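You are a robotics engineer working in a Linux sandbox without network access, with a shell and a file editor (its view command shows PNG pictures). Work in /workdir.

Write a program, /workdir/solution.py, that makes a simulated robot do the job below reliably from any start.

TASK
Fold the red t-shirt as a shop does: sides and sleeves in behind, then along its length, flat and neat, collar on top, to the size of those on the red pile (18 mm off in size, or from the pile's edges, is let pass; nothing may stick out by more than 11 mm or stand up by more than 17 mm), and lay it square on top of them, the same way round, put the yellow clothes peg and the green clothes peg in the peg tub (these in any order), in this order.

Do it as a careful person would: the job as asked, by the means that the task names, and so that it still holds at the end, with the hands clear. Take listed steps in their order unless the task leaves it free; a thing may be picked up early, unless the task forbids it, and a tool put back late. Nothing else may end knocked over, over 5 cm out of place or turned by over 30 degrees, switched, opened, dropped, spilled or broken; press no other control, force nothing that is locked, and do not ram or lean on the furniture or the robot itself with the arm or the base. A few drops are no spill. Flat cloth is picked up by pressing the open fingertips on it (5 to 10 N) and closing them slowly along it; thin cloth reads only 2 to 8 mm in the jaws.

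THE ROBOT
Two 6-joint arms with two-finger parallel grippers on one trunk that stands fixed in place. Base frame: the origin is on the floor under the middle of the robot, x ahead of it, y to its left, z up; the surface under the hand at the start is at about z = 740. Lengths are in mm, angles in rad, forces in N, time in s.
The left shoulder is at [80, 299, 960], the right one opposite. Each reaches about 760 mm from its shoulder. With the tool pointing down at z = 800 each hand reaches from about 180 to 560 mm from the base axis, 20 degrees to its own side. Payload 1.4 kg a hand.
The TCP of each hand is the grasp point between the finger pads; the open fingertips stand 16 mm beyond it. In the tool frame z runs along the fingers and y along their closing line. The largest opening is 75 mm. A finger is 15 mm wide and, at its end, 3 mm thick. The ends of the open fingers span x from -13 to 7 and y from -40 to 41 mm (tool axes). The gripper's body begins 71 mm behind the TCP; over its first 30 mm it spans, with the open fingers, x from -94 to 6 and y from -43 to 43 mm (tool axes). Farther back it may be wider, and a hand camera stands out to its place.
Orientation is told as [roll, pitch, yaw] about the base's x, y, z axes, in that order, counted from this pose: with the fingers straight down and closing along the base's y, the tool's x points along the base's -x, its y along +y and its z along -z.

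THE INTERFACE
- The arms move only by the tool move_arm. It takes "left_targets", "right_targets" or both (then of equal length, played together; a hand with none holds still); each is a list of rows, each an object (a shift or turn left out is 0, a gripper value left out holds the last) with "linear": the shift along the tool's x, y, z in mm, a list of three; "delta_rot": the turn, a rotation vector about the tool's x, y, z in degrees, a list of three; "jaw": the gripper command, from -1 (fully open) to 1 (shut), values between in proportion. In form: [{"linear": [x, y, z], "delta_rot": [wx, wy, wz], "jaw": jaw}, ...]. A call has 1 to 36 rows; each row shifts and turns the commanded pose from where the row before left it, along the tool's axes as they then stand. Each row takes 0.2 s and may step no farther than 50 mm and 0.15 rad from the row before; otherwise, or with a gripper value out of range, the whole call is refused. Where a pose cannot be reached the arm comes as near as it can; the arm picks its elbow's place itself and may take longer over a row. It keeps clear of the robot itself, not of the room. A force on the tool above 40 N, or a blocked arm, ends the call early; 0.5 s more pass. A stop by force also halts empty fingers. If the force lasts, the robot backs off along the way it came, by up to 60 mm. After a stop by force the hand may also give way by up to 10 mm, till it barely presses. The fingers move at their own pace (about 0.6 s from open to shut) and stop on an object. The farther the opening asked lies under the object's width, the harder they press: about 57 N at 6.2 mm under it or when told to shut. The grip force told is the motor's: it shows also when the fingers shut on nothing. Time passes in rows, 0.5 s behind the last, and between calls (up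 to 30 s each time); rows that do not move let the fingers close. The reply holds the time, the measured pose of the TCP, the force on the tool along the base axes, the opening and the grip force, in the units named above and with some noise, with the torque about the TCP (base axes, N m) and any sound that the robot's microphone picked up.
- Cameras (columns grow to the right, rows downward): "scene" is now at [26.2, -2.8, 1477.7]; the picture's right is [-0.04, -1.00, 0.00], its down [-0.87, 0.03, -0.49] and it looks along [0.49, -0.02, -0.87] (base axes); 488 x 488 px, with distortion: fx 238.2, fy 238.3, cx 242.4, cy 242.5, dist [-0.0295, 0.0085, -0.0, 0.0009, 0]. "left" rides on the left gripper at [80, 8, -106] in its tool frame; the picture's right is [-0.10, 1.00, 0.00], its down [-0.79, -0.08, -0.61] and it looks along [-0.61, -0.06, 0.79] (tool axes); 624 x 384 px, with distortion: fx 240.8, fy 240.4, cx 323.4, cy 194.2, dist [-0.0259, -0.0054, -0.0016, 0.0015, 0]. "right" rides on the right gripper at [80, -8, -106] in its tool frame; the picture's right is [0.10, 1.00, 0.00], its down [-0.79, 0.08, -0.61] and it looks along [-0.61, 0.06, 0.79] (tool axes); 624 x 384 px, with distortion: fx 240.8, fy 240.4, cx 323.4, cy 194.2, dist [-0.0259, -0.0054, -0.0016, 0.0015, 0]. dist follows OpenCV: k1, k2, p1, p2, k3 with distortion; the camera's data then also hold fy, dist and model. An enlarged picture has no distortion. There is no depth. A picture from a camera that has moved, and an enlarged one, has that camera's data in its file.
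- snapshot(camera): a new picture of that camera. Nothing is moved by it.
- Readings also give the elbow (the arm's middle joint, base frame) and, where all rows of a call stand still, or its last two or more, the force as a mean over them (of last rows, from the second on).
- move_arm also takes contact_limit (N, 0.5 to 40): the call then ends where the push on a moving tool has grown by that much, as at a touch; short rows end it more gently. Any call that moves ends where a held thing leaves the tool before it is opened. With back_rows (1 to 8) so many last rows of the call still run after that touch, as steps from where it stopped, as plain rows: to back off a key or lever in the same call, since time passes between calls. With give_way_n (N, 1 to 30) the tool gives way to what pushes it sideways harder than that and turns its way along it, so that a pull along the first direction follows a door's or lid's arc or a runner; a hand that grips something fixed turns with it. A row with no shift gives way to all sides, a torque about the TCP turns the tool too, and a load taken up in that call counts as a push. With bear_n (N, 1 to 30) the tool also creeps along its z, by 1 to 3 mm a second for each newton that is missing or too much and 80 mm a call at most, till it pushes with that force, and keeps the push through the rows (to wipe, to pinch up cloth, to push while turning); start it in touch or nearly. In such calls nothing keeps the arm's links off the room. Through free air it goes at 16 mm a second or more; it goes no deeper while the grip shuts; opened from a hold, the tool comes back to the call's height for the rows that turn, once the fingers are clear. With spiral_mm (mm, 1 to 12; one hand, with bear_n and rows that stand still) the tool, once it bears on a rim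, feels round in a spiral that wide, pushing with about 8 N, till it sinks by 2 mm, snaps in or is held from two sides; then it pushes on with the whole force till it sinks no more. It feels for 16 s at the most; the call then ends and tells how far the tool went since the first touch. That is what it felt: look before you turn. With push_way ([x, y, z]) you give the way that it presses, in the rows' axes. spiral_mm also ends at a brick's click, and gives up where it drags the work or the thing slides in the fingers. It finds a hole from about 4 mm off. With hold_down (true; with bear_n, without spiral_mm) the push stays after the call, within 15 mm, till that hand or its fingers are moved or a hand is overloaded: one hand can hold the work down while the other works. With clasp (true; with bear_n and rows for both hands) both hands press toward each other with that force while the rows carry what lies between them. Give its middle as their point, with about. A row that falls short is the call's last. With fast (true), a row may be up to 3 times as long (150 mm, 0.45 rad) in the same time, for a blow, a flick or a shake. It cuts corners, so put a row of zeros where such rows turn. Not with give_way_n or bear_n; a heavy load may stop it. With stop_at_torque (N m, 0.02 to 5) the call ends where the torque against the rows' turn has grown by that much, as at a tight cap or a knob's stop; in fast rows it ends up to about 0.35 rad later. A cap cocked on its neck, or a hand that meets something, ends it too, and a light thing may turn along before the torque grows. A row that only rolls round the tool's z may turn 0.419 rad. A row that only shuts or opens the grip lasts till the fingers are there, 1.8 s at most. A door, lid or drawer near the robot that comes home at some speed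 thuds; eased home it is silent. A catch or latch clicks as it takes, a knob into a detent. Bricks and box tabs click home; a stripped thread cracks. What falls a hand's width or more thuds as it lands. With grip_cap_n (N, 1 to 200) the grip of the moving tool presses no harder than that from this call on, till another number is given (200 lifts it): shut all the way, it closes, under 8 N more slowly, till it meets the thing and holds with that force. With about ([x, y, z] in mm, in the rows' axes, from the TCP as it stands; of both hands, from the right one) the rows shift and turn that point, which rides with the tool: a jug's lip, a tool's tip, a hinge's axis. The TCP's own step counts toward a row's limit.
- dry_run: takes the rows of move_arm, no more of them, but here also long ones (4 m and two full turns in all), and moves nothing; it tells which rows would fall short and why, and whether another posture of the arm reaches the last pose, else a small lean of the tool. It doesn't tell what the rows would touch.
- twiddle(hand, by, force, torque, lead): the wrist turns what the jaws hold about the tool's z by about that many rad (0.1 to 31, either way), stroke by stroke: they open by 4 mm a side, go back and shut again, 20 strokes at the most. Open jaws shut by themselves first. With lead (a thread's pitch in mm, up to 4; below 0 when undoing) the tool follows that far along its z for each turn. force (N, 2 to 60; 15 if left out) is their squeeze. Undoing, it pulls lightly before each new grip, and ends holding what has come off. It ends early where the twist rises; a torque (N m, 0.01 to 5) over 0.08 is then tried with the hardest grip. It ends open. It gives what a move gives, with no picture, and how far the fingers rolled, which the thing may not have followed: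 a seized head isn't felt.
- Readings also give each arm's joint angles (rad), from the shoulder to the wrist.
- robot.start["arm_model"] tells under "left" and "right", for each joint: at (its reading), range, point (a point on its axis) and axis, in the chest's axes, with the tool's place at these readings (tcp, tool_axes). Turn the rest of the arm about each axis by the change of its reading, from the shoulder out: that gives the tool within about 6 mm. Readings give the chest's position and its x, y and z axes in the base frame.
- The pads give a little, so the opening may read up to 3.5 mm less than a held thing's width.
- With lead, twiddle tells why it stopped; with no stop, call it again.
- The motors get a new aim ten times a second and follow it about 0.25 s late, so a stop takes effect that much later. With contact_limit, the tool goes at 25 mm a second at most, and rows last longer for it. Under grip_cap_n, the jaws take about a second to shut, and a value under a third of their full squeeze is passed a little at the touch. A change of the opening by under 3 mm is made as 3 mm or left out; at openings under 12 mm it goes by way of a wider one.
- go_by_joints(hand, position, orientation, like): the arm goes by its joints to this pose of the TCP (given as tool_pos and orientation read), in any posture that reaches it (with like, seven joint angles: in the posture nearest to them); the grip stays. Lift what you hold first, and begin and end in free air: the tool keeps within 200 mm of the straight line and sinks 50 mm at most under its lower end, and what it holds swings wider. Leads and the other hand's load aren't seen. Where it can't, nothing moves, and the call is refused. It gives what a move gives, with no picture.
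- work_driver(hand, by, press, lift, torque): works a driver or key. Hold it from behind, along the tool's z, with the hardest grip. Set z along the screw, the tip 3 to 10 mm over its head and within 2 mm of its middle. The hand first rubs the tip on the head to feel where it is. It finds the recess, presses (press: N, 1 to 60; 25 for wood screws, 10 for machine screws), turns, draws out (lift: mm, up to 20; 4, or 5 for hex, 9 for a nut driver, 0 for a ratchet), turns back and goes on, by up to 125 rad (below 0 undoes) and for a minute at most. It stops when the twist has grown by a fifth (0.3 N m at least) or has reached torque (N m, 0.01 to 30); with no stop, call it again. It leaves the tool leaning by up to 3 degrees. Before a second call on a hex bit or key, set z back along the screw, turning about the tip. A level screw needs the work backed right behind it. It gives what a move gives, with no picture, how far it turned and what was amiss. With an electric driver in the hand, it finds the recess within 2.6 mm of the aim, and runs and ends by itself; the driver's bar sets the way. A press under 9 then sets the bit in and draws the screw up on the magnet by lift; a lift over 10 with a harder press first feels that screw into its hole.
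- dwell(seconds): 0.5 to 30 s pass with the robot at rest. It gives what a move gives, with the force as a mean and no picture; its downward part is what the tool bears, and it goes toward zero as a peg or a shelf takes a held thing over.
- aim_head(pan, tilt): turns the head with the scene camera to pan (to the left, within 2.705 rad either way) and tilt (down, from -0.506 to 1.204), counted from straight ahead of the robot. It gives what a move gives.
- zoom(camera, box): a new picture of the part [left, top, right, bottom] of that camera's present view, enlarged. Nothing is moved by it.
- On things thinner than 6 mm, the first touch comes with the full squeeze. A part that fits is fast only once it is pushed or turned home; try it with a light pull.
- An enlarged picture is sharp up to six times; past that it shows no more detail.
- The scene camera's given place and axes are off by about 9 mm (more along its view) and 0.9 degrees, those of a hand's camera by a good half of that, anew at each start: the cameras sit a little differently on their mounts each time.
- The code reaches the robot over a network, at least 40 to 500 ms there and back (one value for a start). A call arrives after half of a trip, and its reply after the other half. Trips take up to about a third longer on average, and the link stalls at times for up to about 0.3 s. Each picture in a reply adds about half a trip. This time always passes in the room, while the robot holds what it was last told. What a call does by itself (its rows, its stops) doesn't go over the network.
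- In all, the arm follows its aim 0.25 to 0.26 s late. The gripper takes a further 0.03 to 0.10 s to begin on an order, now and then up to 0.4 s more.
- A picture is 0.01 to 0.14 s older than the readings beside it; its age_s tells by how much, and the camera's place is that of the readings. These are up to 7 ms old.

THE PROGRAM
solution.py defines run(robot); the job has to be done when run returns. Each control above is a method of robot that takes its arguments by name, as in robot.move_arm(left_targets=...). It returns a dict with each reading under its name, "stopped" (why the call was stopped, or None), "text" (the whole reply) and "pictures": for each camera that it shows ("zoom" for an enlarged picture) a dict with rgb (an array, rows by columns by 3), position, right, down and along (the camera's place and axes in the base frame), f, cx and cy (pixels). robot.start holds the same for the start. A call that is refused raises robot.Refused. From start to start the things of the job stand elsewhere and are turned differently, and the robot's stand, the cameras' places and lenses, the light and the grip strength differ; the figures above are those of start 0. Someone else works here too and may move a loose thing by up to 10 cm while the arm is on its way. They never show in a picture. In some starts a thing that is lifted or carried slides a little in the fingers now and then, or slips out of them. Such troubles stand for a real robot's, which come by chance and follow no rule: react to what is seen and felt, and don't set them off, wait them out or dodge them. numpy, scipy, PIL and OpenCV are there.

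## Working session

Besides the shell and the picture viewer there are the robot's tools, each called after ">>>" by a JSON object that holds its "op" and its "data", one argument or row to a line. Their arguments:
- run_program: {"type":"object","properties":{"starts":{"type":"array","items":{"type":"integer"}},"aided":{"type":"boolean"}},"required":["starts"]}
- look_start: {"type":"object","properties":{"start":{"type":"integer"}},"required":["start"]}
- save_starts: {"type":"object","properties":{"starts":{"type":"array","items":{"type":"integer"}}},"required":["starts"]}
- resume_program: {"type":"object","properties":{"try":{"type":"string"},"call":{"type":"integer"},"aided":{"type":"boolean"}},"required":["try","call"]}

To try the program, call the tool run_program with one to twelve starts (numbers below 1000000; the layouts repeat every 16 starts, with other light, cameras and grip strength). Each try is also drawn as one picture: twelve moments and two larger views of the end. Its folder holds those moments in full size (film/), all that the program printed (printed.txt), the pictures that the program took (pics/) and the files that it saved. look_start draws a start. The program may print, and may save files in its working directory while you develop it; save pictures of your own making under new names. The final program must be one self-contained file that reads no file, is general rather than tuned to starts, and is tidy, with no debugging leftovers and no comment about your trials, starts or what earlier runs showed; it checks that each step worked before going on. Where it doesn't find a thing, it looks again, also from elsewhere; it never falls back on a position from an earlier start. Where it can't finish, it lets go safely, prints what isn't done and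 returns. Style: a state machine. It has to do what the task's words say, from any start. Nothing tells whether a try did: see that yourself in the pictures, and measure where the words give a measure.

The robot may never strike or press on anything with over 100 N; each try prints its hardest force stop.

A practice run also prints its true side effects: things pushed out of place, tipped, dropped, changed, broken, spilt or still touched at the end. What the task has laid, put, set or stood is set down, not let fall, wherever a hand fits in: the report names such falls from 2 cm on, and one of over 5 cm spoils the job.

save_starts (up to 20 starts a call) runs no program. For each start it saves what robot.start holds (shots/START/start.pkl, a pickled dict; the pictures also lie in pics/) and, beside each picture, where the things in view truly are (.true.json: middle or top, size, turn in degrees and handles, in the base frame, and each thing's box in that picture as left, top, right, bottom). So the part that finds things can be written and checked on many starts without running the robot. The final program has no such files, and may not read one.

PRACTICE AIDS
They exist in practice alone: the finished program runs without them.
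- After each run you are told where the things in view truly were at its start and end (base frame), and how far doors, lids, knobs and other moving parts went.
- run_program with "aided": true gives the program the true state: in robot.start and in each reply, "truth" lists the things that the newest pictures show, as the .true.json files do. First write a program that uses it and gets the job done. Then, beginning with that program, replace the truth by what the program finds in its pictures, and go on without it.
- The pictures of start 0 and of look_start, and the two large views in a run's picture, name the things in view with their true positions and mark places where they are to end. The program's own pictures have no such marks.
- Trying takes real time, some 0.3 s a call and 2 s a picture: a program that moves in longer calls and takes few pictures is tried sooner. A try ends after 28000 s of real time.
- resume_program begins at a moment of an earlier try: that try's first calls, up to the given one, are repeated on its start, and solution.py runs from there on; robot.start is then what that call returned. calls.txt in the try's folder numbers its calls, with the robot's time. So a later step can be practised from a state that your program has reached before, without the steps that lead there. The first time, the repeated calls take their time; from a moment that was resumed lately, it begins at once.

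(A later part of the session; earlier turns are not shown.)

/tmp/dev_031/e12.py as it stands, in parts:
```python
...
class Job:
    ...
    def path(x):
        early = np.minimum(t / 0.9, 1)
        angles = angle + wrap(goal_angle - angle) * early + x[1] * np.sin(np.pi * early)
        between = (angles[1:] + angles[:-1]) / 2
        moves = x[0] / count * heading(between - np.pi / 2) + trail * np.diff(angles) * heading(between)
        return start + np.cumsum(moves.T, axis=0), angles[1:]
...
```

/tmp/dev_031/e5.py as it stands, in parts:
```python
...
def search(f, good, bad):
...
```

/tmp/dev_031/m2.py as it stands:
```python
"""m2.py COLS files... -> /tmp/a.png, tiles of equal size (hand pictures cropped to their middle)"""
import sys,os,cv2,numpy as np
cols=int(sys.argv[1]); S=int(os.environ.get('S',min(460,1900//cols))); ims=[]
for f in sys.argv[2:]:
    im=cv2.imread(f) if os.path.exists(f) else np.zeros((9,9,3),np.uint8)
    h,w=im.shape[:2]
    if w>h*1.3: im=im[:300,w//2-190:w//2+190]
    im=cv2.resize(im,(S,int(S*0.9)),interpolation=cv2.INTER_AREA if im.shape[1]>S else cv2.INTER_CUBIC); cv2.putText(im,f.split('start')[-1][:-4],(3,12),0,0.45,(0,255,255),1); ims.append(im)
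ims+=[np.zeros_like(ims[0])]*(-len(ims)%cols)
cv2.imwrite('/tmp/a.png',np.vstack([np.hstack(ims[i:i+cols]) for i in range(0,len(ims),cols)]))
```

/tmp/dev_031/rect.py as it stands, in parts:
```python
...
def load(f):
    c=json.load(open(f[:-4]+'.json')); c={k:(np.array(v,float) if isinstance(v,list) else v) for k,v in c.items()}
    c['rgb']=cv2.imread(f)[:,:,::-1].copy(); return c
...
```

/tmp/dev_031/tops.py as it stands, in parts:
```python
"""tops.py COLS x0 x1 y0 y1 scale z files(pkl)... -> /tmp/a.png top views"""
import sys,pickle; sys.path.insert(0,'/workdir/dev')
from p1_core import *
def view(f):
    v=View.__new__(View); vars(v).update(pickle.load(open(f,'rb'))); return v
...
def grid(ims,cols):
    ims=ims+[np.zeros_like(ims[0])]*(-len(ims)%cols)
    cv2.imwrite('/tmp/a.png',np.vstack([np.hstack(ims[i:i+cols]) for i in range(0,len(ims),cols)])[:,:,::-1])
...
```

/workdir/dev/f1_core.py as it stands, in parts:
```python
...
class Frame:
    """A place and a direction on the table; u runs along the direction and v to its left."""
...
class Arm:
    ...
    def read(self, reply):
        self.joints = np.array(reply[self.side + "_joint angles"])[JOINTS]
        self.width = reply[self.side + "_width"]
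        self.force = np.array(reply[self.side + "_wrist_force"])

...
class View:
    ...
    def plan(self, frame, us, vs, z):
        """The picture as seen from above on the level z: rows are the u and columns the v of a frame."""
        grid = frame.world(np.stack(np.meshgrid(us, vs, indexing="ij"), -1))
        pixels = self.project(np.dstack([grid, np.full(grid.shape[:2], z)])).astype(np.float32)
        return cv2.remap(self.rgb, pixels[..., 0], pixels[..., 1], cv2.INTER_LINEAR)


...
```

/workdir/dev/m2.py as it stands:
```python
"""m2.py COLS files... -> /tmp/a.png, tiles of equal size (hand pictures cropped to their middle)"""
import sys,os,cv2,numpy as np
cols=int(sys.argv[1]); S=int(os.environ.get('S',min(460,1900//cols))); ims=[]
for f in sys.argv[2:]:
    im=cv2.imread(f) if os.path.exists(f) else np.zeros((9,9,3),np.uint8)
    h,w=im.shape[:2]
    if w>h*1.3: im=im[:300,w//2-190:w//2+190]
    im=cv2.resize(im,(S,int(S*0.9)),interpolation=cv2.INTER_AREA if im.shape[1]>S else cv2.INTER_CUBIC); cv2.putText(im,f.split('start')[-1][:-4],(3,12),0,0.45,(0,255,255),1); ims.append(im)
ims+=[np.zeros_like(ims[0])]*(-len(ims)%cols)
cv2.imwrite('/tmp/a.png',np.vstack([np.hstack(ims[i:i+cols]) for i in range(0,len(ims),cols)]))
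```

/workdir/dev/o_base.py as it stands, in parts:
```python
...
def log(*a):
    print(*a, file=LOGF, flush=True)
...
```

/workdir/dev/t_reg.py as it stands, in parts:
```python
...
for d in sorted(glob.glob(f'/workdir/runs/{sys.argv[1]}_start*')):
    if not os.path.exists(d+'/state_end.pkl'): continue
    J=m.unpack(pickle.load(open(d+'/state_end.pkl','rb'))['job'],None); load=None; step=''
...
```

```bash
cd /workdir; for d in runs/036_start{96,97,98,99,100,85,86,88,91,92,93,79}; do echo "== $d"; grep TRU $d/log.txt | python3 -c "
import sys,re,ast
for l in sys.stdin:
    m=re.match(r'TRU (\S+) own (.*) neck (.*) top (\S+) hands (\[.*?\]) (\[.*?\])',l); o=ast.literal_eval(m[2])
    print(m[1].ljust(8),'Rs',str(o[2]).ljust(18),'Rh',str(o[1]).ljust(18),'Ls',str(o[3]).ljust(18),'hands',m[5],m[6])
" | grep -v 'up.[ABC]0'; done | head -130
```

```text
== runs/036_start96
up0C     Rs [422, 146, 47]     Rh [31, 136, 115]     Ls [399, 210, 239]    hands [18, 149, 383] [452, 152, 399]
turn0C   Rs [407, 32, 6]       Rh [20, -49, 2]       Ls [389, -96, 32]     hands [17, -115, 200] [447, -120, 196]
up1A     Rs [432, 123, 76]     Rh [40, 88, 132]      Ls [402, 172, 264]    hands [17, 116, 398] [449, 120, 426]
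turn1A   Rs [409, 33, 6]       Rh [16, -44, 2]       Ls [385, -103, 26]    hands [17, -117, 201] [447, -116, 191]
up2B     Rs [432, 127, 72]     Rh [39, 112, 129]     Ls [402, 175, 260]    hands [18, 123, 396] [451, 127, 423]
turn2B   Rs [407, 20, 4]       Rh [17, -40, 2]       Ls [390, -96, 36]     hands [17, -117, 203] [449, -116, 200]
up3B     Rs [427, 129, 64]     Rh [36, 111, 129]     Ls [402, 175, 250]    hands [18, 124, 395] [452, 128, 411]
turn3B   Rs [410, 10, 4]       Rh [24, -37, 2]       Ls [393, -104, 36]    hands [18, -116, 200] [450, -117, 203]
front    Rs [415, 23, 1]       Rh [26, -31, 1]       Ls [397, -55, 15]     hands [17, 90, 14] [451, 98, 12]
== runs/036_start97
up0B     Rs [405, 128, 60]     Rh [17, 110, 131]     Ls [394, 156, 252]    hands [27, 125, 396] [454, 125, 417]
turn0B   Rs [381, 44, 2]       Rh [9, -29, 2]        Ls [389, -94, 49]     hands [25, -114, 202] [453, -120, 212]
up1C     Rs [409, 161, 59]     Rh [21, 147, 123]     Ls [396, 176, 250]    hands [26, 148, 390] [453, 149, 416]
turn1C   Rs [381, 27, 3]       Rh [5, -34, 2]        Ls [386, -95, 35]     hands [26, -114, 200] [450, -120, 200]
up2A     Rs [406, 109, 62]     Rh [18, 94, 131]      Ls [395, 141, 253]    hands [28, 115, 396] [453, 114, 419]
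turn2A   Rs [388, 44, 5]       Rh [0, -44, 2]        Ls [386, -100, 37]    hands [26, -117, 203] [454, -120, 203]
up3B     Rs [398, 146, 59]     Rh [13, 117, 134]     Ls [393, 152, 251]    hands [26, 125, 396] [453, 125, 414]
turn3B   Rs [385, 31, 3]       Rh [10, -26, 2]       Ls [388, -97, 39]     hands [26, -114, 202] [452, -120, 205]
front    Rs [387, 38, 1]       Rh [10, -19, 1]       Ls [384, -57, 11]     hands [26, 95, 16] [451, 94, 11]
== runs/036_start98
up0B     Rs [410, 137, 49]     Rh [20, 106, 123]     Ls [407, 162, 251]    hands [13, 122, 395] [455, 125, 411]
turn0B   Rs [395, 21, 2]       Rh [6, -25, 2]        Ls [391, -98, 40]     hands [11, -114, 199] [450, -115, 201]
up1C     Rs [411, 160, 44]     Rh [23, 130, 117]     Ls [407, 183, 244]    hands [12, 147, 386] [455, 152, 405]
turn1C   Rs [398, 22, 4]       Rh [6, -32, 2]        Ls [388, -100, 38]    hands [10, -112, 199] [448, -118, 198]
up2A     Rs [398, 133, 46]     Rh [14, 92, 131]      Ls [402, 145, 245]    hands [11, 111, 400] [455, 111, 405]
turn2A   Rs [392, 52, 6]       Rh [4, -41, 2]        Ls [388, -103, 39]    hands [9, -114, 200] [450, -116, 199]
up3B     Rs [407, 149, 53]     Rh [20, 111, 129]     Ls [407, 156, 252]    hands [13, 122, 398] [454, 124, 407]
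turn3B   Rs [397, 17, 3]       Rh [6, -30, 2]        Ls [390, -96, 43]     hands [10, -112, 199] [450, -116, 203]
front    Rs [398, 23, 1]       Rh [6, -24, 1]        Ls [393, -52, 12]     hands [13, 91, 16] [448, 97, 13]
== runs/036_start99
up0A     Rs [416, 114, 55]     Rh [27, 90, 124]      Ls [405, 149, 257]    hands [14, 113, 396] [456, 115, 415]
turn0A   Rs [393, 37, 1]       Rh [9, -25, 2]        Ls [387, -100, 45]    hands [6, -113, 201] [452, -119, 203]
up1B     Rs [413, 143, 58]     Rh [27, 116, 127]     Ls [404, 164, 260]    hands [13, 124, 397] [456, 126, 417]
turn1B   Rs [390, 22, 2]       Rh [15, -24, 2]       Ls [392, -100, 52]    hands [10, -115, 205] [454, -116, 210]
up2C     Rs [413, 164, 48]     Rh [25, 139, 117]     Ls [403, 187, 250]    hands [11, 148, 386] [454, 150, 411]
turn2C   Rs [394, 19, 3]       Rh [12, -29, 2]       Ls [390, -96, 46]     hands [10, -113, 200] [455, -116, 208]
up3B     Rs [408, 142, 53]     Rh [22, 117, 129]     Ls [401, 167, 255]    hands [12, 124, 398] [455, 127, 410]
turn3B   Rs [393, 21, 2]       Rh [14, -23, 2]       Ls [390, -100, 49]    hands [10, -113, 203] [452, -116, 207]
front    Rs [391, 25, 1]       Rh [16, -16, 1]       Ls [388, -45, 15]     hands [14, 93, 17] [450, 98, 12]
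== runs/036_start100
up0A     Rs [382, 104, 59]     Rh [-6, 91, 151]      Ls [390, 137, 255]    hands [12, 113, 399] [450, 114, 424]
turn0A   Rs [367, 30, 4]       Rh [-4, -86, 2]       Ls [379, -112, 26]    hands [12, -112, 198] [450, -122, 198]
up1B     Rs [390, 115, 64]     Rh [4, 103, 149]      Ls [397, 142, 259]    hands [14, 123, 398] [453, 123, 429]
turn1B   Rs [371, 23, 2]       Rh [-9, -73, 2]       Ls [383, -101, 38]    hands [11, -113, 201] [450, -120, 207]
up2C     Rs [381, 149, 43]     Rh [-3, 133, 139]     Ls [393, 173, 238]    hands [15, 147, 387] [454, 149, 407]
turn2C   Rs [381, -9, 2]       Rh [-13, -68, 1]      Ls [384, -97, 39]     hands [11, -114, 198] [451, -121, 206]
up3B     Rs [385, 121, 61]     Rh [1, 106, 149]      Ls [394, 144, 256]    hands [14, 123, 399] [453, 125, 426]
turn3B   Rs [369, 30, 3]       Rh [-10, -68, 2]      Ls [384, -102, 37]    hands [11, -114, 199] [453, -122, 206]
front    Rs [364, 53, 1]       Rh [-9, -57, 2]       Ls [380, -66, 12]     hands [15, 91, 16] [449, 95, 9]
== runs/036_start85
up0B     Rs [426, 133, 70]     Rh [33, 96, 136]      Ls [406, 140, 271]    hands [18, 124, 400] [452, 126, 422]
turn0B   Rs [402, 21, 3]       Rh [18, -50, -6]      Ls [391, -103, 42]    hands [16, -112, 200] [451, -117, 197]
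up1C     Rs [424, 143, 55]     Rh [31, 127, 124]     Ls [408, 166, 255]    hands [17, 150, 385] [452, 150, 408]
turn1C   Rs [386, 55, 4]       Rh [15, -48, -7]      Ls [395, -101, 46]    hands [16, -110, 199] [449, -118, 203]
up2A     Rs [421, 120, 68]     Rh [30, 81, 143]      Ls [408, 128, 270]    hands [19, 112, 403] [454, 113, 424]
turn2A   Rs [401, 53, 5]       Rh [17, -58, -5]      Ls [391, -101, 39]    hands [14, -108, 199] [447, -118, 196]
up3B     Rs [421, 143, 63]     Rh [31, 104, 139]     Ls [409, 143, 266]    hands [20, 122, 399] [455, 122, 419]
turn3B   Rs [399, 25, 4]       Rh [16, -47, -8]      Ls [396, -104, 42]    hands [19, -110, 201] [453, -119, 198]
front    Rs [403, 40, 1]       Rh [19, -30, -4]      Ls [393, -49, 16]     hands [22, 92, 16] [449, 95, 13]
== runs/036_start86
up0C     Rs [402, 182, 36]     Rh [16, 160, 114]     Ls [394, 201, 240]    hands [30, 148, 387] [454, 157, 391]
turn0C   Rs [404, 12, 3]       Rh [16, -21, 2]       Ls [393, -101, 35]    hands [29, -113, 198] [451, -120, 196]
up1A     Rs [411, 136, 61]     Rh [24, 124, 126]     Ls [399, 163, 263]    hands [29, 115, 399] [452, 118, 417]
turn1A   Rs [404, 26, 4]       Rh [10, -24, 2]       Ls [393, -105, 34]    hands [29, -115, 199] [451, -118, 195]
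up2B     Rs [416, 143, 66]     Rh [27, 125, 126]     Ls [402, 174, 266]    hands [30, 123, 399] [451, 129, 419]
turn2B   Rs [405, 13, 3]       Rh [18, -17, 2]       Ls [397, -104, 44]    hands [30, -114, 199] [452, -118, 202]
up3B     Rs [412, 143, 60]     Rh [24, 129, 124]     Ls [400, 174, 260]    hands [29, 124, 397] [451, 130, 414]
turn3B   Rs [407, 9, 3]        Rh [19, -14, 2]       Ls [395, -113, 38]    hands [29, -115, 199] [451, -119, 200]
front    Rs [406, 20, 1]       Rh [19, -5, 2]        Ls [389, -51, 15]     hands [28, 93, 15] [451, 95, 11]
== runs/036_start88
up0C     Rs [425, 151, 58]     Rh [31, 141, 109]     Ls [409, 186, 269]    hands [13, 149, 384] [448, 148, 423]
turn0C   Rs [384, 50, 3]       Rh [11, -58, 2]       Ls [395, -102, 44]    hands [13, -113, 201] [452, -118, 199]
up1A     Rs [410, 132, 56]     Rh [21, 106, 128]     Ls [408, 147, 267]    hands [15, 115, 400] [452, 117, 421]
turn1A   Rs [394, 37, 3]       Rh [6, -47, 2]        Ls [392, -97, 41]     hands [14, -114, 206] [451, -118, 195]
up2B     Rs [411, 115, 52]     Rh [21, 107, 127]     Ls [408, 151, 263]    hands [15, 123, 399] [452, 126, 416]
turn2B   Rs [393, 31, 3]       Rh [10, -26, 2]       Ls [392, -104, 38]    hands [13, -113, 204] [449, -118, 194]
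up3B     Rs [407, 107, 47]     Rh [18, 105, 127]     Ls [407, 153, 258]    hands [16, 122, 398] [456, 125, 410]
turn3B   Rs [396, 29, 1]       Rh [11, -29, 2]       Ls [394, -100, 45]    hands [13, -115, 204] [451, -119, 200]
front    Rs [397, 45, 1]       Rh [13, -26, 1]       Ls [394, -49, 9]      hands [15, 90, 18] [449, 94, 11]
== runs/036_start91
up0C     Rs [413, 141, 43]     Rh [22, 133, 110]     Ls [405, 187, 246]    hands [16, 149, 383] [452, 152, 406]
turn0C   Rs [394, 20, 6]       Rh [5, -26, 2]        Ls [388, -105, 40]    hands [13, -114, 203] [450, -118, 199]
up1A     Rs [413, 107, 61]     Rh [24, 86, 128]      Ls [405, 142, 261]    hands [16, 112, 399] [452, 116, 422]
turn1A   Rs [395, 42, 5]       Rh [5, -36, 2]        Ls [387, -108, 37]    hands [13, -114, 200] [448, -118, 196]
up2B     Rs [411, 130, 53]     Rh [21, 110, 125]     Ls [405, 154, 255]    hands [17, 123, 396] [454, 127, 414]
turn2B   Rs [393, 20, 5]       Rh [8, -20, 2]        Ls [391, -100, 41]    hands [13, -115, 201] [449, -118, 199]
up3B     Rs [412, 137, 55]     Rh [22, 116, 125]     Ls [405, 155, 257]    hands [16, 123, 397] [453, 126, 417]
turn3B   Rs [401, 16, 5]       Rh [6, -25, 2]        Ls [388, -109, 36]    hands [12, -113, 200] [449, -119, 195]
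front    Rs [405, 32, 1]       Rh [10, -22, 1]       Ls [390, -54, 12]     hands [15, 90, 15] [449, 95, 10]
== runs/036_start92
up0A     Rs [401, 121, 51]     Rh [13, 99, 131]      Ls [404, 153, 268]    hands [11, 113, 397] [454, 114, 420]
turn0A   Rs [377, 66, 4]       Rh [-2, -31, 1]       Ls [397, -99, 45]     hands [11, -114, 206] [453, -119, 202]
up1B     Rs [405, 111, 53]     Rh [15, 94, 132]      Ls [407, 165, 269]    hands [12, 121, 397] [454, 124, 423]
turn1B   Rs [386, 39, 4]       Rh [1, -27, 1]        Ls [397, -103, 47]    hands [9, -113, 205] [454, -119, 203]
up2C     Rs [395, 131, 35]     Rh [8, 113, 125]      Ls [402, 201, 250]    hands [12, 148, 389] [454, 152, 402]
turn2C   Rs [379, 47, 3]       Rh [0, -31, 1]        Ls [397, -99, 44]     hands [9, -114, 204] [451, -118, 201]
up3B     Rs [393, 129, 44]     Rh [8, 99, 133]       Ls [402, 161, 258]    hands [10, 122, 398] [456, 125, 413]
turn3B   Rs [380, 40, 5]       Rh [1, -25, 1]        Ls [399, -105, 45]    hands [10, -113, 202] [453, -120, 203]
front    Rs [386, 53, 1]       Rh [2, -22, 1]        Ls [399, -46, 16]     hands [14, 91, 15] [454, 93, 20]
== runs/036_start93
up0B     Rs [406, 117, 44]     Rh [16, 102, 119]     Ls [405, 151, 258]    hands [18, 125, 393] [452, 128, 411]
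turn0B   Rs [398, 11, 3]       Rh [2, -38, 2]        Ls [397, -105, 46]    hands [14, -112, 197] [451, -119, 203]
up1C     Rs [410, 113, 48]     Rh [21, 118, 117]     Ls [410, 173, 259]    hands [19, 150, 386] [452, 151, 413]
turn1C   Rs [405, 5, 5]        Rh [6, -49, 2]        Ls [403, -100, 63]    hands [13, -113, 200] [452, -119, 218]
up2A     Rs [392, 131, 42]     Rh [9, 95, 130]       Ls [404, 147, 255]    hands [17, 112, 399] [454, 119, 410]
turn2A   Rs [396, 16, 3]       Rh [-2, -53, 2]       Ls [397, -102, 42]    hands [13, -112, 199] [449, -118, 202]
up3B     Rs [404, 101, 50]     Rh [16, 95, 128]      Ls [408, 154, 263]    hands [17, 123, 396] [452, 127, 415]
turn3B   Rs [399, 9, 6]        Rh [-3, -39, 2]       Ls [394, -96, 42]     hands [13, -112, 201] [448, -117, 197]
front    Rs [405, 26, 1]       Rh [1, -29, 1]        Ls [397, -44, 17]     hands [16, 94, 14] [448, 96, 12]
== runs/036_start79
up0A     Rs [403, 110, 48]     Rh [13, 108, 129]     Ls [402, 149, 264]    hands [12, 113, 397] [453, 117, 423]
turn0A   Rs [384, 49, 4]       Rh [-1, -44, 2]       Ls [393, -103, 38]    hands [11, -113, 203] [452, -118, 199]
up1B     Rs [398, 111, 44]     Rh [11, 118, 132]     Ls [402, 159, 259]    hands [13, 121, 398] [454, 127, 416]
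turn1B   Rs [387, 33, 3]       Rh [9, -28, 2]        Ls [395, -106, 43]    hands [11, -115, 201] [454, -119, 203]
up2C     Rs [406, 143, 46]     Rh [17, 147, 123]     Ls [404, 175, 262]    hands [11, 147, 389] [453, 148, 419]
turn2C   Rs [384, 34, 8]       Rh [4, -27, 2]        Ls [390, -105, 34]    hands [8, -113, 203] [449, -120, 191]
up3B     Rs [402, 110, 53]     Rh [14, 121, 134]     Ls [403, 154, 268]    hands [12, 121, 400] [453, 124, 424]
turn3B   Rs [390, 24, 6]       Rh [1, -30, 2]        Ls [393, -103, 43]    hands [9, -113, 203] [451, -118, 200]
front    Rs [392, 35, 1]       Rh [5, -23, 1]        Ls [396, -45, 19]     hands [15, 91, 18] [449, 96, 11]
```

```bash
cd /workdir; cat dev/tops.py; cat > /tmp/tt.py <<'E'
import sys,re,glob,os; sys.path.insert(0,'/workdir/dev')
from tops import *
ims=[]
for s in (96,98,99,86,92,93):
    d=f'/workdir/runs/036_start{s}'
    p=pickle.load(open(d+'/state_end.pkl','rb'))['job']['lane'][1]; F=Frame(p['origin'],p['angle'])
    for f in sorted(glob.glob(d+'/turn*.pkl')):
        im=view(f).plan(F,np.arange(470,230,-0.8),np.arange(110,-130,-0.8),745).copy()
        im[::5,int(110/0.8)]=(0,0,255)
        cv2.putText(im,f'{s} '+os.path.basename(f)[4:6],(4,16),0,0.6,(0,0,0),2); ims.append(im)
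grid(ims,4)
E
python3 /tmp/tt.py
```

```text
"""tops.py COLS x0 x1 y0 y1 scale z files(pkl)... -> /tmp/a.png top views"""
import sys,pickle; sys.path.insert(0,'/workdir/dev')
from p1_core import *
def view(f):
    v=View.__new__(View); vars(v).update(pickle.load(open(f,'rb'))); return v
def top(v,x0,x1,y0,y1,s,z,label=''):
    im=v.plan(Frame((0,0),0),np.arange(x1,x0,-s),np.arange(y1,y0,-s),z).copy()
    for x in range(int(np.ceil(x0/100))*100,int(x1),100):
        r=int((x1-x)/s); im[r:r+1,::6]=(0,0,255); cv2.putText(im,str(x),(2,r),0,0.35,(0,0,255))
    for y in range(int(np.ceil(y0/100))*100,int(y1),100):
        r=int((y1-y)/s); im[::6,r:r+1]=(0,0,255); cv2.putText(im,str(y),(r,10),0,0.35,(0,0,255))
    cv2.putText(im,label,(4,im.shape[0]-6),0,0.5,(0,120,0),2); return im
def grid(ims,cols):
    ims=ims+[np.zeros_like(ims[0])]*(-len(ims)%cols)
    cv2.imwrite('/tmp/a.png',np.vstack([np.hstack(ims[i:i+cols]) for i in range(0,len(ims),cols)])[:,:,::-1])
if __name__=='__main__':
    import os
    a=[float(v) for v in sys.argv[2:8]]
    grid([top(view(f),*a,f.split('start')[-1][:-4]) for f in sys.argv[8:] if os.path.exists(f)],int(sys.argv[1]))
```

View /tmp/a.png

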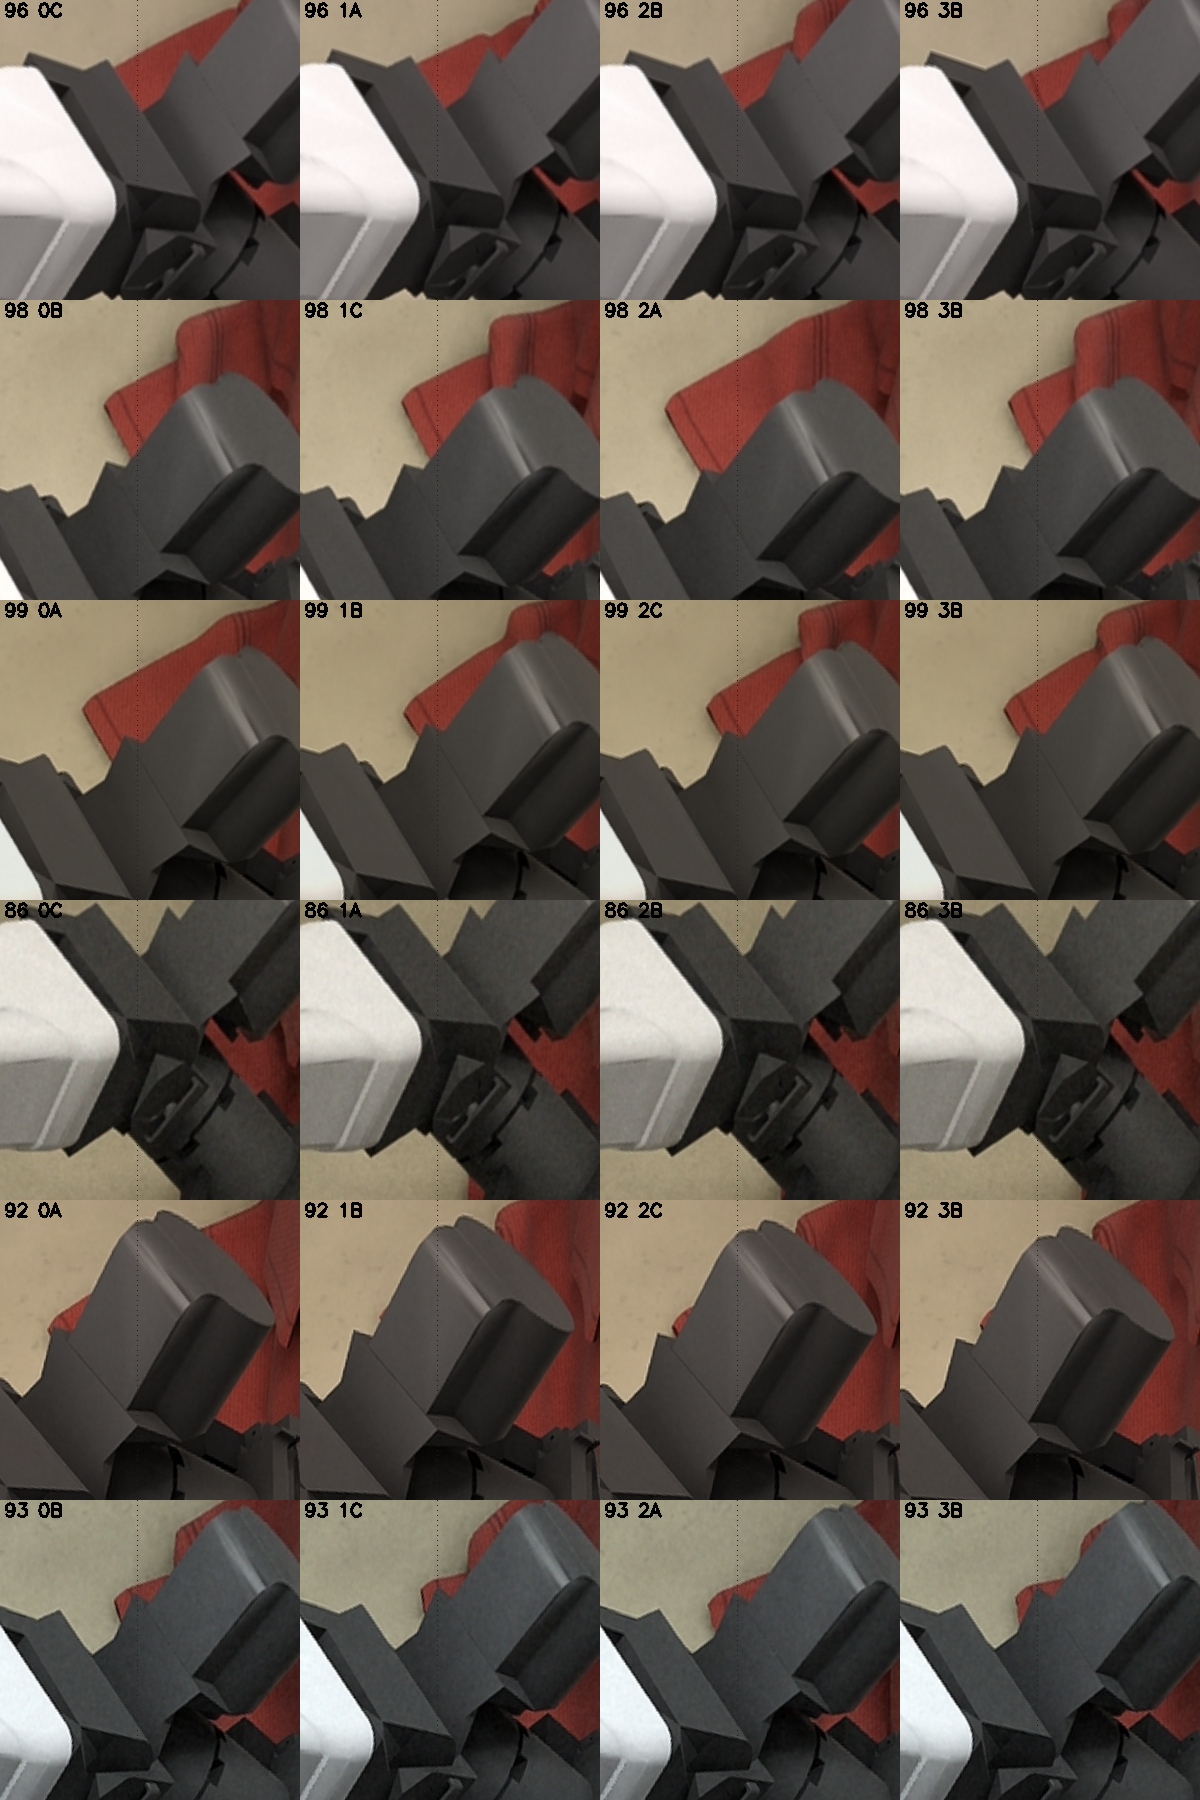

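```bash
cd /workdir; python3 dev/m2.py 3 runs/040_start{154,158,144}/side1.jpg runs/040_start{154,158,144}/close.jpg runs/036_start93/side1.jpg runs/039_start138/side1.jpg runs/040_start145/side1.jpg; for s in 154 158 144 145; do grep -A40 "===== take_middle" runs/040_start$s/log.txt | grep -E "pinch|closed|grip w|err|barred" | cut -c1-170; echo; done
```

```text
pinch left [443.6 -36.3 747.5] [-92.6  28.6]
pinch right [ 438.4 -152.7  747.5] [87.4 28.6]
closed left [-3.1  2.7 -2.3] 5.9 [-1.4  1.5  8.3]
closed right [0.7 0.3 0.4] 5.9 [-2.3  0.  11.2]
grip widths [4.8, 5.9]
pinch left [443.6 -36.3 747.5] [-92.6  28.6]
pinch right [ 438.4 -152.7  747.5] [87.4 28.6]
closed left [-3.2  2.8 -3.1] 6.7 [ 0.5  0.  12.3]
closed right [ 0.2 -1.6  0.2] 7.8 [-2.1 -1.2 14.8]
grip widths [6.3, 7.8]
left at [ 357.5  -34.8 1022.7] err [-0.1 -5.3  1.7] w 6.3 tool z [ 12.3 -73.5 -66.7]
right at [ 352.1 -148.4 1019.1] err [-0.3  3.7 -1.9] w 7.8 tool z [ 18.3  71.6 -67.3]
left at [ 490.4 -259.1 1002.7] err [ -0.8  -3.2 -15.2] w 6.3 tool z [ 38.4 -80.7 -44.9]
right at [ 494.9 -369.1 1008.2] err [-9.3  8.9 -9.7] w 7.4 tool z [ 35.4  64.7 -67.5]
left at [ 277.2 -274.1  796.9] err [9.3 5.4 3.4] w 6.3 tool z [ 31.9 -42.4 -84.8]
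right at [ 296.1 -407.7  803.4] err [15.2 -6.2  9.9] w 7.4 tool z [ 34.4  18.2 -92.1]

pinch left [452.5 -29.2 747.5] [-90.1  28.6]
pinch right [ 452.4 -138.3  747.5] [89.9 28.6]
closed left [-1.6 -0.1 -0.3] 5.6 [-1.6  1.2 10.2]
closed right [-2.2 -2.4 -1.2] 6.9 [-1.8 -0.3  8.3]
grip widths [5.6, 6.9]
pinch left [452.5 -29.2 747.5] [-90.1  28.6]
pinch right [ 452.4 -138.3  747.5] [89.9 28.6]
closed left [-2.2  1.9 -0.4] 6.6 [-2.1  0.9 13.8]
closed right [ 2.5 -2.7 -0.8] 6.6 [-1.5 -0.4  9.7]
grip widths [6.6, 6.6]
left at [ 363.2  -32.3 1021.5] err [ 1.  -6.5  0.5] w 6.6 tool z [ 14.6 -73.5 -66.3]
right at [ 359.5 -136.7 1020.4] err [-2.6  4.5 -0.6] w 6.6 tool z [ 14.3  72.9 -67. ]
left at [ 481.  -257.6 1006.5] err [ -4.3  -4.3 -11.3] w 6.6 tool z [ 36.  -81.7 -45. ]
right at [ 489.2 -357.2 1011.4] err [-4.3 11.2 -6.5] w 6.6 tool z [ 28.6  67.8 -67.7]
left at [ 266.9 -262.9  796. ] err [5.6 6.7 2.7] w 6.6 tool z [ 30.  -43.1 -85.1]
right at [ 284.2 -391.6  801.9] err [14.6 -7.   8.6] w 6.6 tool z [ 33.3  26.2 -90.6]

pinch left [455.3 -32.2 747.5] [-90.   28.6]
pinch right [ 455.2 -139.3  747.5] [90.  28.6]
closed left [1.  3.8 0.3] 6.7 [-1.3  0.2 10.7]
closed right [-2.  -3.6 -0.5] 8.2 [ 2.   0.8 10.1]
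grip widths [6.7, 7.7]
pinch left [455.3 -32.2 747.5] [-90.   28.6]
pinch right [ 455.2 -139.3  747.5] [90.  28.6]
closed left [ 0.2  3.9 -0.2] 7.0 [-2.7  2.8 11.6]
closed right [ 1.6 -3.  -0.9] 7.2 [-0.4 -0.5 12.6]
grip widths [6.7, 7.2]
left at [ 363.   -33.6 1023.2] err [-2.1 -4.6  2.1] w 6.7 tool z [ 15.4 -73.1 -66.5]
right at [ 362.7 -139.7 1020.7] err [-2.3  2.6 -0.4] w 7.2 tool z [ 15.2  72.2 -67.4]
left at [ 487.9 -255.2 1009.8] err [-1.5 -4.3 -8.2] w 6.7 tool z [ 36.7 -82.5 -43. ]
right at [ 494.1 -354.7 1010.7] err [-3.4  9.2 -7.2] w 7.2 tool z [ 28.8  71.6 -63.5]
left at [ 273.7 -257.1  796. ] err [ 8.2 10.2  2.5] w 6.7 tool z [ 35.1 -43.1 -83.2]
right at [ 281.  -383.2  798.8] err [ 7.5 -3.2  5.3] w 7.2 tool z [ 31.5  31.8 -89.4]

pinch left [448.7 -32.  747.5] [-90.1  28.6]
pinch right [ 448.6 -149.8  747.5] [89.9 28.6]
closed left [-6.9  4.3 -2.9] 6.3 [-1.9  1.4  9. ]
closed right [-2.1  0.8  1.6] 6.7 [-1.5  0.6 11.1]
grip widths [6.3, 6.5]
pinch left [448.7 -32.  747.5] [-90.1  28.6]
pinch right [ 448.6 -149.8  747.5] [89.9 28.6]
closed left [-6.9  5.9 -3.2] 6.7 [-2.7  1.9  9.8]
closed right [-3.3 -0.3  0.7] 6.9 [-1.8  0.  11.4]
grip widths [6.7, 6.9]
left at [ 356.   -34.5 1022.8] err [-2.4 -5.6  1.8] w 6.7 tool z [ 14.6 -73.4 -66.3]
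right at [ 356.5 -148.4 1022. ] err [-1.8  4.4  1. ] w 6.9 tool z [ 15.   72.6 -67.1]
left at [ 484.2 -258.9 1010.8] err [-5.  -4.6 -7.1] w 6.7 tool z [ 36.2 -82.6 -43.2]
right at [ 488.5 -365.7 1010.9] err [-9.6 12.1 -6.9] w 6.9 tool z [ 33.1  69.7 -63.6]
left at [ 269.7 -274.2  801.2] err [ 4.4 -3.8  7.8] w 6.7 tool z [ 35. -47. -81.]
right at [ 276.3 -393.   796.3] err [2.2 0.8 2.9] w 6.9 tool z [ 25.7  24.1 -93.6]
```

View /tmp/a.png

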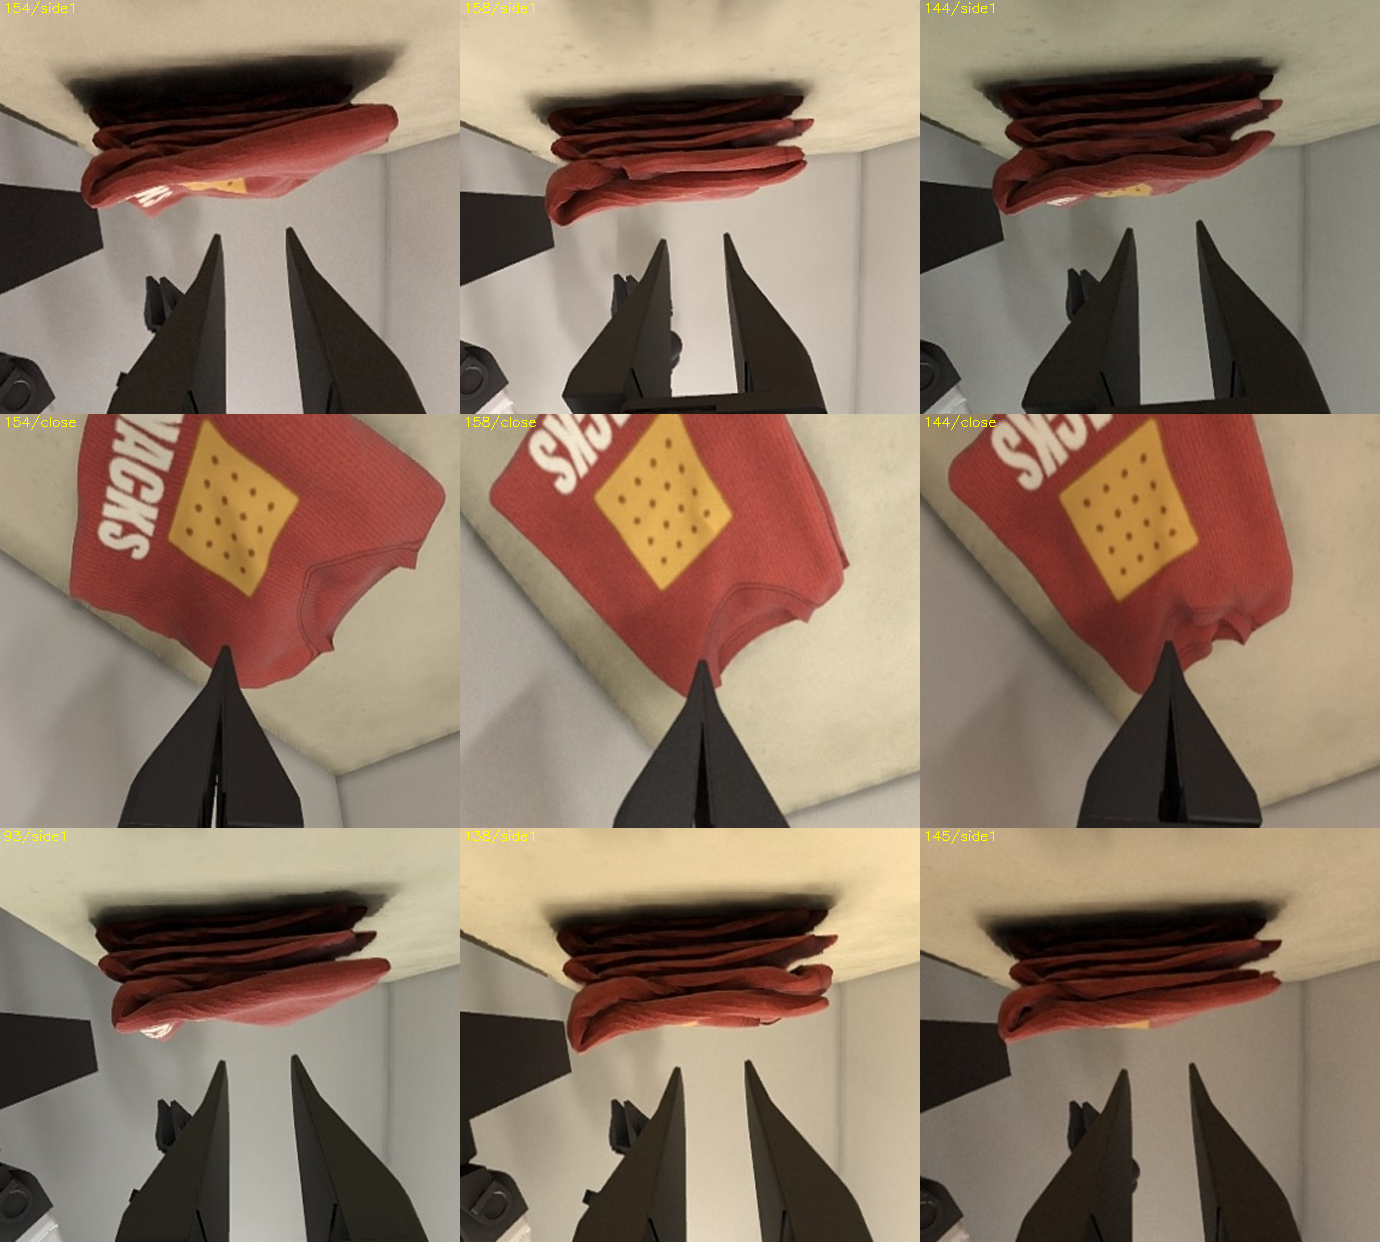

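```bash
cd /workdir; cat > dev/t_end.py <<'E'
import sys,glob,re,ast,numpy as np
A=[]
for run in sys.argv[1:]:
  for d in sorted(glob.glob(f'/workdir/runs/{run}*'),key=lambda d:int(re.findall(r'\d+',d)[-1])%16):
    t=open(d+'/log.txt').read()
    r=re.search(r'REL laid centre (\[.*?\]) corners (.*) own (.*)',t); f=re.search(r'TOP laid (\S+)',t)
    if not r: continue
    seg=t.split('===== lay_on_pile')[1].split('=====')[0]
    c=np.array(ast.literal_eval(r[2])); own=ast.literal_eval(r[3]); near=c[c[:,0]<0]; far=c[c[:,0]>0]; near=near[np.argsort(-near[:,1])]; far=far[np.argsort(-far[:,1])]
    out=[]
    for k,s in enumerate(('left','right')):
        m=re.findall(s+r' at \[(.*?)\] err \[(.*?)\] w (\S+) tool z \[(.*?)\]',seg)[-1]; e=np.array(m[1].split(),float); z=np.array(m[3].split(),float)
        out.append(f"{s[0]} ex {e[0]:5.1f} ez {e[2]:5.1f} w {m[2]} tr {z[0]:3.0f} fold {near[k].tolist()} far {far[k][0]:4d} hem {own[k][0]:3d}"); A.append([near[k][2],e[0],e[2],float(m[2]),z[0],near[k][0],far[k][0],own[k][0],abs(near[k][1]),k])
    print(d.split('/')[-1].replace('_start',' ').ljust(8),f[1],*out,sep=' | ')
A=np.array(A); print(dict(zip('ex ez w trail fold_u far_u hem_u v side'.split(),np.corrcoef(A.T)[0,1:].round(2).tolist())))
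E
python3 dev/t_end.py 036 039 040
```

```text
036 96   | 815.0 | l ex   6.2 ez   2.6 w 7.0 tr  36 fold [-120, 91, 804] far   92 hem  92 | r ex   3.8 ez   3.6 w 6.5 tr  30 fold [-109, -107, 800] far  114 hem  99
036 97   | 820.0 | l ex   7.5 ez   6.8 w 6.7 tr  36 fold [-107, 95, 811] far  121 hem 119 | r ex   1.8 ez   3.2 w 6.9 tr  26 fold [-124, -87, 809] far   99 hem 102
036 98   | 818.0 | l ex   6.4 ez   1.7 w 6.9 tr  38 fold [-117, 98, 806] far   95 hem  90 | r ex   6.2 ez   7.4 w 6.5 tr  39 fold [-113, -99, 797] far  105 hem 110
036 99   | 819.0 | l ex   4.3 ez   4.4 w 6.7 tr  36 fold [-107, 108, 805] far   96 hem 104 | r ex   4.4 ez   2.9 w 6.7 tr  29 fold [-110, -93, 802] far  109 hem  99
036 100  | 818.0 | l ex  10.5 ez   7.2 w 6.6 tr  39 fold [-109, 107, 799] far  109 hem  74 | r ex   1.3 ez   3.8 w 6.6 tr  28 fold [-114, -92, 807] far  109 hem  99
036 85   | 819.0 | l ex   6.2 ez  17.8 w 8.0 tr  36 fold [-105, 93, 809] far  107 hem 114 | r ex   1.1 ez   1.0 w 7.0 tr  29 fold [-111, -90, 794] far  111 hem 102
036 86   | 822.0 | l ex   9.2 ez   2.2 w 6.4 tr  35 fold [-105, 110, 811] far  135 hem 124 | r ex   6.7 ez   5.5 w 6.7 tr  33 fold [-112, -97, 804] far   68 hem 112
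036 88   | 819.0 | l ex   9.5 ez   4.6 w 6.8 tr  36 fold [-103, 104, 808] far  105 hem  83 | r ex   6.6 ez   5.1 w 6.8 tr  33 fold [-116, -100, 802] far  111 hem  91
036 91   | 819.0 | l ex   7.7 ez   3.2 w 6.7 tr  34 fold [-105, 113, 802] far  110 hem  96 | r ex  14.5 ez   9.2 w 7.8 tr  43 fold [-118, -83, 803] far  105 hem  90
036 92   | 821.0 | l ex  14.8 ez   3.0 w 6.7 tr  36 fold [-108, 106, 800] far  108 hem  99 | r ex  11.8 ez   8.3 w 7.2 tr  34 fold [-113, -85, 811] far  104 hem 110
036 93   | 828.0 | l ex  12.4 ez   2.1 w 7.5 tr  37 fold [-93, 108, 801] far  122 hem 105 | r ex   8.1 ez   8.8 w 6.9 tr  32 fold [-101, -82, 819] far  115 hem 113
036 79   | 818.0 | l ex  13.4 ez   3.7 w 6.7 tr  35 fold [-104, 114, 809] far  103 hem 110 | r ex  13.6 ez  10.8 w 7.2 tr  33 fold [-105, -92, 797] far  124 hem 104
039 130  | 832.0 | l ex   5.0 ez   0.4 w 7.9 tr  34 fold [-110, 98, 791] far  104 hem  92 | r ex  10.3 ez   4.0 w 7.9 tr  26 fold [-100, -111, 793] far  120 hem  73
039 131  | 822.0 | l ex   8.3 ez   0.5 w 6.8 tr  32 fold [-96, 112, 804] far  106 hem 129 | r ex  12.4 ez   9.6 w 6.8 tr  29 fold [-108, -83, 802] far  113 hem 101
039 132  | 824.0 | l ex   5.9 ez   4.8 w 6.8 tr  39 fold [-106, 109, 803] far  103 hem  71 | r ex   2.9 ez   2.9 w 7.6 tr  34 fold [-107, -88, 799] far   94 hem 101
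039 133  | 822.0 | l ex  15.4 ez   1.7 w 6.6 tr  35 fold [-100, 112, 811] far  123 hem 126 | r ex  14.4 ez  10.8 w 8.3 tr  37 fold [-109, -79, 808] far  114 hem 114
039 134  | 814.0 | l ex   7.2 ez   5.4 w 6.8 tr  36 fold [-116, 111, 800] far   97 hem  92 | r ex   5.8 ez   3.6 w 7.0 tr  24 fold [-115, -92, 797] far  103 hem  98
039 135  | 818.0 | l ex   8.4 ez   1.1 w 6.6 tr  34 fold [-110, 116, 803] far  106 hem 104 | r ex   5.4 ez   6.5 w 6.6 tr  31 fold [-122, -82, 798] far   94 hem  86
039 137  | 816.0 | l ex   6.8 ez   6.3 w 6.6 tr  36 fold [-111, 103, 810] far  107 hem  96 | r ex   7.2 ez   3.7 w 6.6 tr  33 fold [-121, -89, 807] far   95 hem  98
039 138  | 827.0 | l ex  12.5 ez   2.7 w 6.8 tr  37 fold [-98, 110, 815] far  103 hem 103 | r ex  14.9 ez   7.9 w 8.0 tr  27 fold [-113, -74, 805] far  109 hem 101
039 139  | 819.0 | l ex  10.4 ez   1.4 w 8.5 tr  34 fold [-99, 113, 799] far  126 hem 132 | r ex  14.0 ez   8.3 w 6.5 tr  28 fold [-116, -80, 807] far  105 hem 108
039 140  | 818.0 | l ex  10.7 ez   4.2 w 6.9 tr  32 fold [-102, 108, 806] far  118 hem 104 | r ex   9.0 ez   4.9 w 6.6 tr  38 fold [-114, -86, 806] far  104 hem 106
039 141  | 821.0 | l ex  13.1 ez   4.2 w 6.8 tr  38 fold [-92, 108, 809] far  117 hem 120 | r ex   4.6 ez   7.2 w 6.8 tr  30 fold [-114, -75, 814] far  116 hem 102
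039 142  | 819.0 | l ex   9.4 ez   3.5 w 6.8 tr  36 fold [-120, 98, 804] far   97 hem  99 | r ex  12.5 ez   8.0 w 6.5 tr  37 fold [-104, -101, 804] far  113 hem  98
040 144  | 825.0 | l ex   8.2 ez   2.5 w 6.7 tr  35 fold [-114, 104, 813] far  108 hem  78 | r ex   7.5 ez   5.3 w 7.2 tr  32 fold [-114, -93, 807] far  112 hem  59
040 145  | 818.0 | l ex   4.4 ez   7.8 w 6.7 tr  35 fold [-113, 107, 804] far  109 hem  87 | r ex   2.2 ez   2.9 w 6.9 tr  26 fold [-131, -94, 806] far   99 hem  67
040 146  | 822.0 | l ex  11.5 ez   1.9 w 6.5 tr  37 fold [-116, 111, 809] far  113 hem  67 | r ex   7.5 ez   4.1 w 7.2 tr  30 fold [-119, -88, 810] far  113 hem  68
040 147  | 825.0 | l ex   9.9 ez   4.9 w 6.5 tr  30 fold [-124, 101, 802] far  106 hem  66 | r ex   9.2 ez   5.4 w 6.6 tr  32 fold [-119, -101, 805] far  108 hem  59
040 148  | 819.0 | l ex   7.9 ez   3.3 w 6.4 tr  37 fold [-114, 118, 794] far  104 hem  69 | r ex   1.3 ez   3.4 w 6.7 tr  36 fold [-131, -92, 804] far   99 hem  65
040 149  | 816.0 | l ex   6.4 ez   3.7 w 6.4 tr  33 fold [-115, 121, 799] far  100 hem  85 | r ex   2.9 ez   5.9 w 6.4 tr  30 fold [-115, -107, 801] far  107 hem  69
040 150  | 817.0 | l ex   5.7 ez   5.5 w 6.6 tr  34 fold [-123, 112, 788] far  103 hem  58 | r ex   2.0 ez   1.1 w 6.6 tr  26 fold [-130, -100, 802] far   91 hem  68
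040 151  | 820.0 | l ex   5.9 ez   7.4 w 6.7 tr  35 fold [-110, 112, 800] far  106 hem 100 | r ex   4.5 ez   0.6 w 6.7 tr  28 fold [-116, -100, 787] far   99 hem  75
040 152  | 817.0 | l ex   7.6 ez   4.7 w 6.6 tr  33 fold [-108, 115, 800] far  111 hem  94 | r ex   4.1 ez   5.7 w 6.6 tr  25 fold [-120, -96, 797] far  106 hem  80
040 153  | 818.0 | l ex   8.5 ez   2.2 w 6.6 tr  36 fold [-122, 101, 801] far   97 hem  96 | r ex  13.2 ez   8.2 w 6.3 tr  34 fold [-122, -103, 803] far  108 hem  82
040 154  | 828.0 | l ex   9.3 ez   3.4 w 6.3 tr  32 fold [-107, 118, 803] far  114 hem 102 | r ex  15.2 ez   9.9 w 7.4 tr  34 fold [-110, -87, 822] far  116 hem  63
040 158  | 825.0 | l ex   5.6 ez   2.7 w 6.6 tr  30 fold [-108, 107, 817] far   98 hem  96 | r ex  14.6 ez   8.6 w 6.6 tr  33 fold [-120, -92, 805] far  106 hem  95
{'ex': 0.26, 'ez': 0.22, 'w': -0.03, 'trail': 0.15, 'fold_u': 0.17, 'far_u': 0.16, 'hem_u': 0.22, 'v': -0.24, 'side': -0.03}
```

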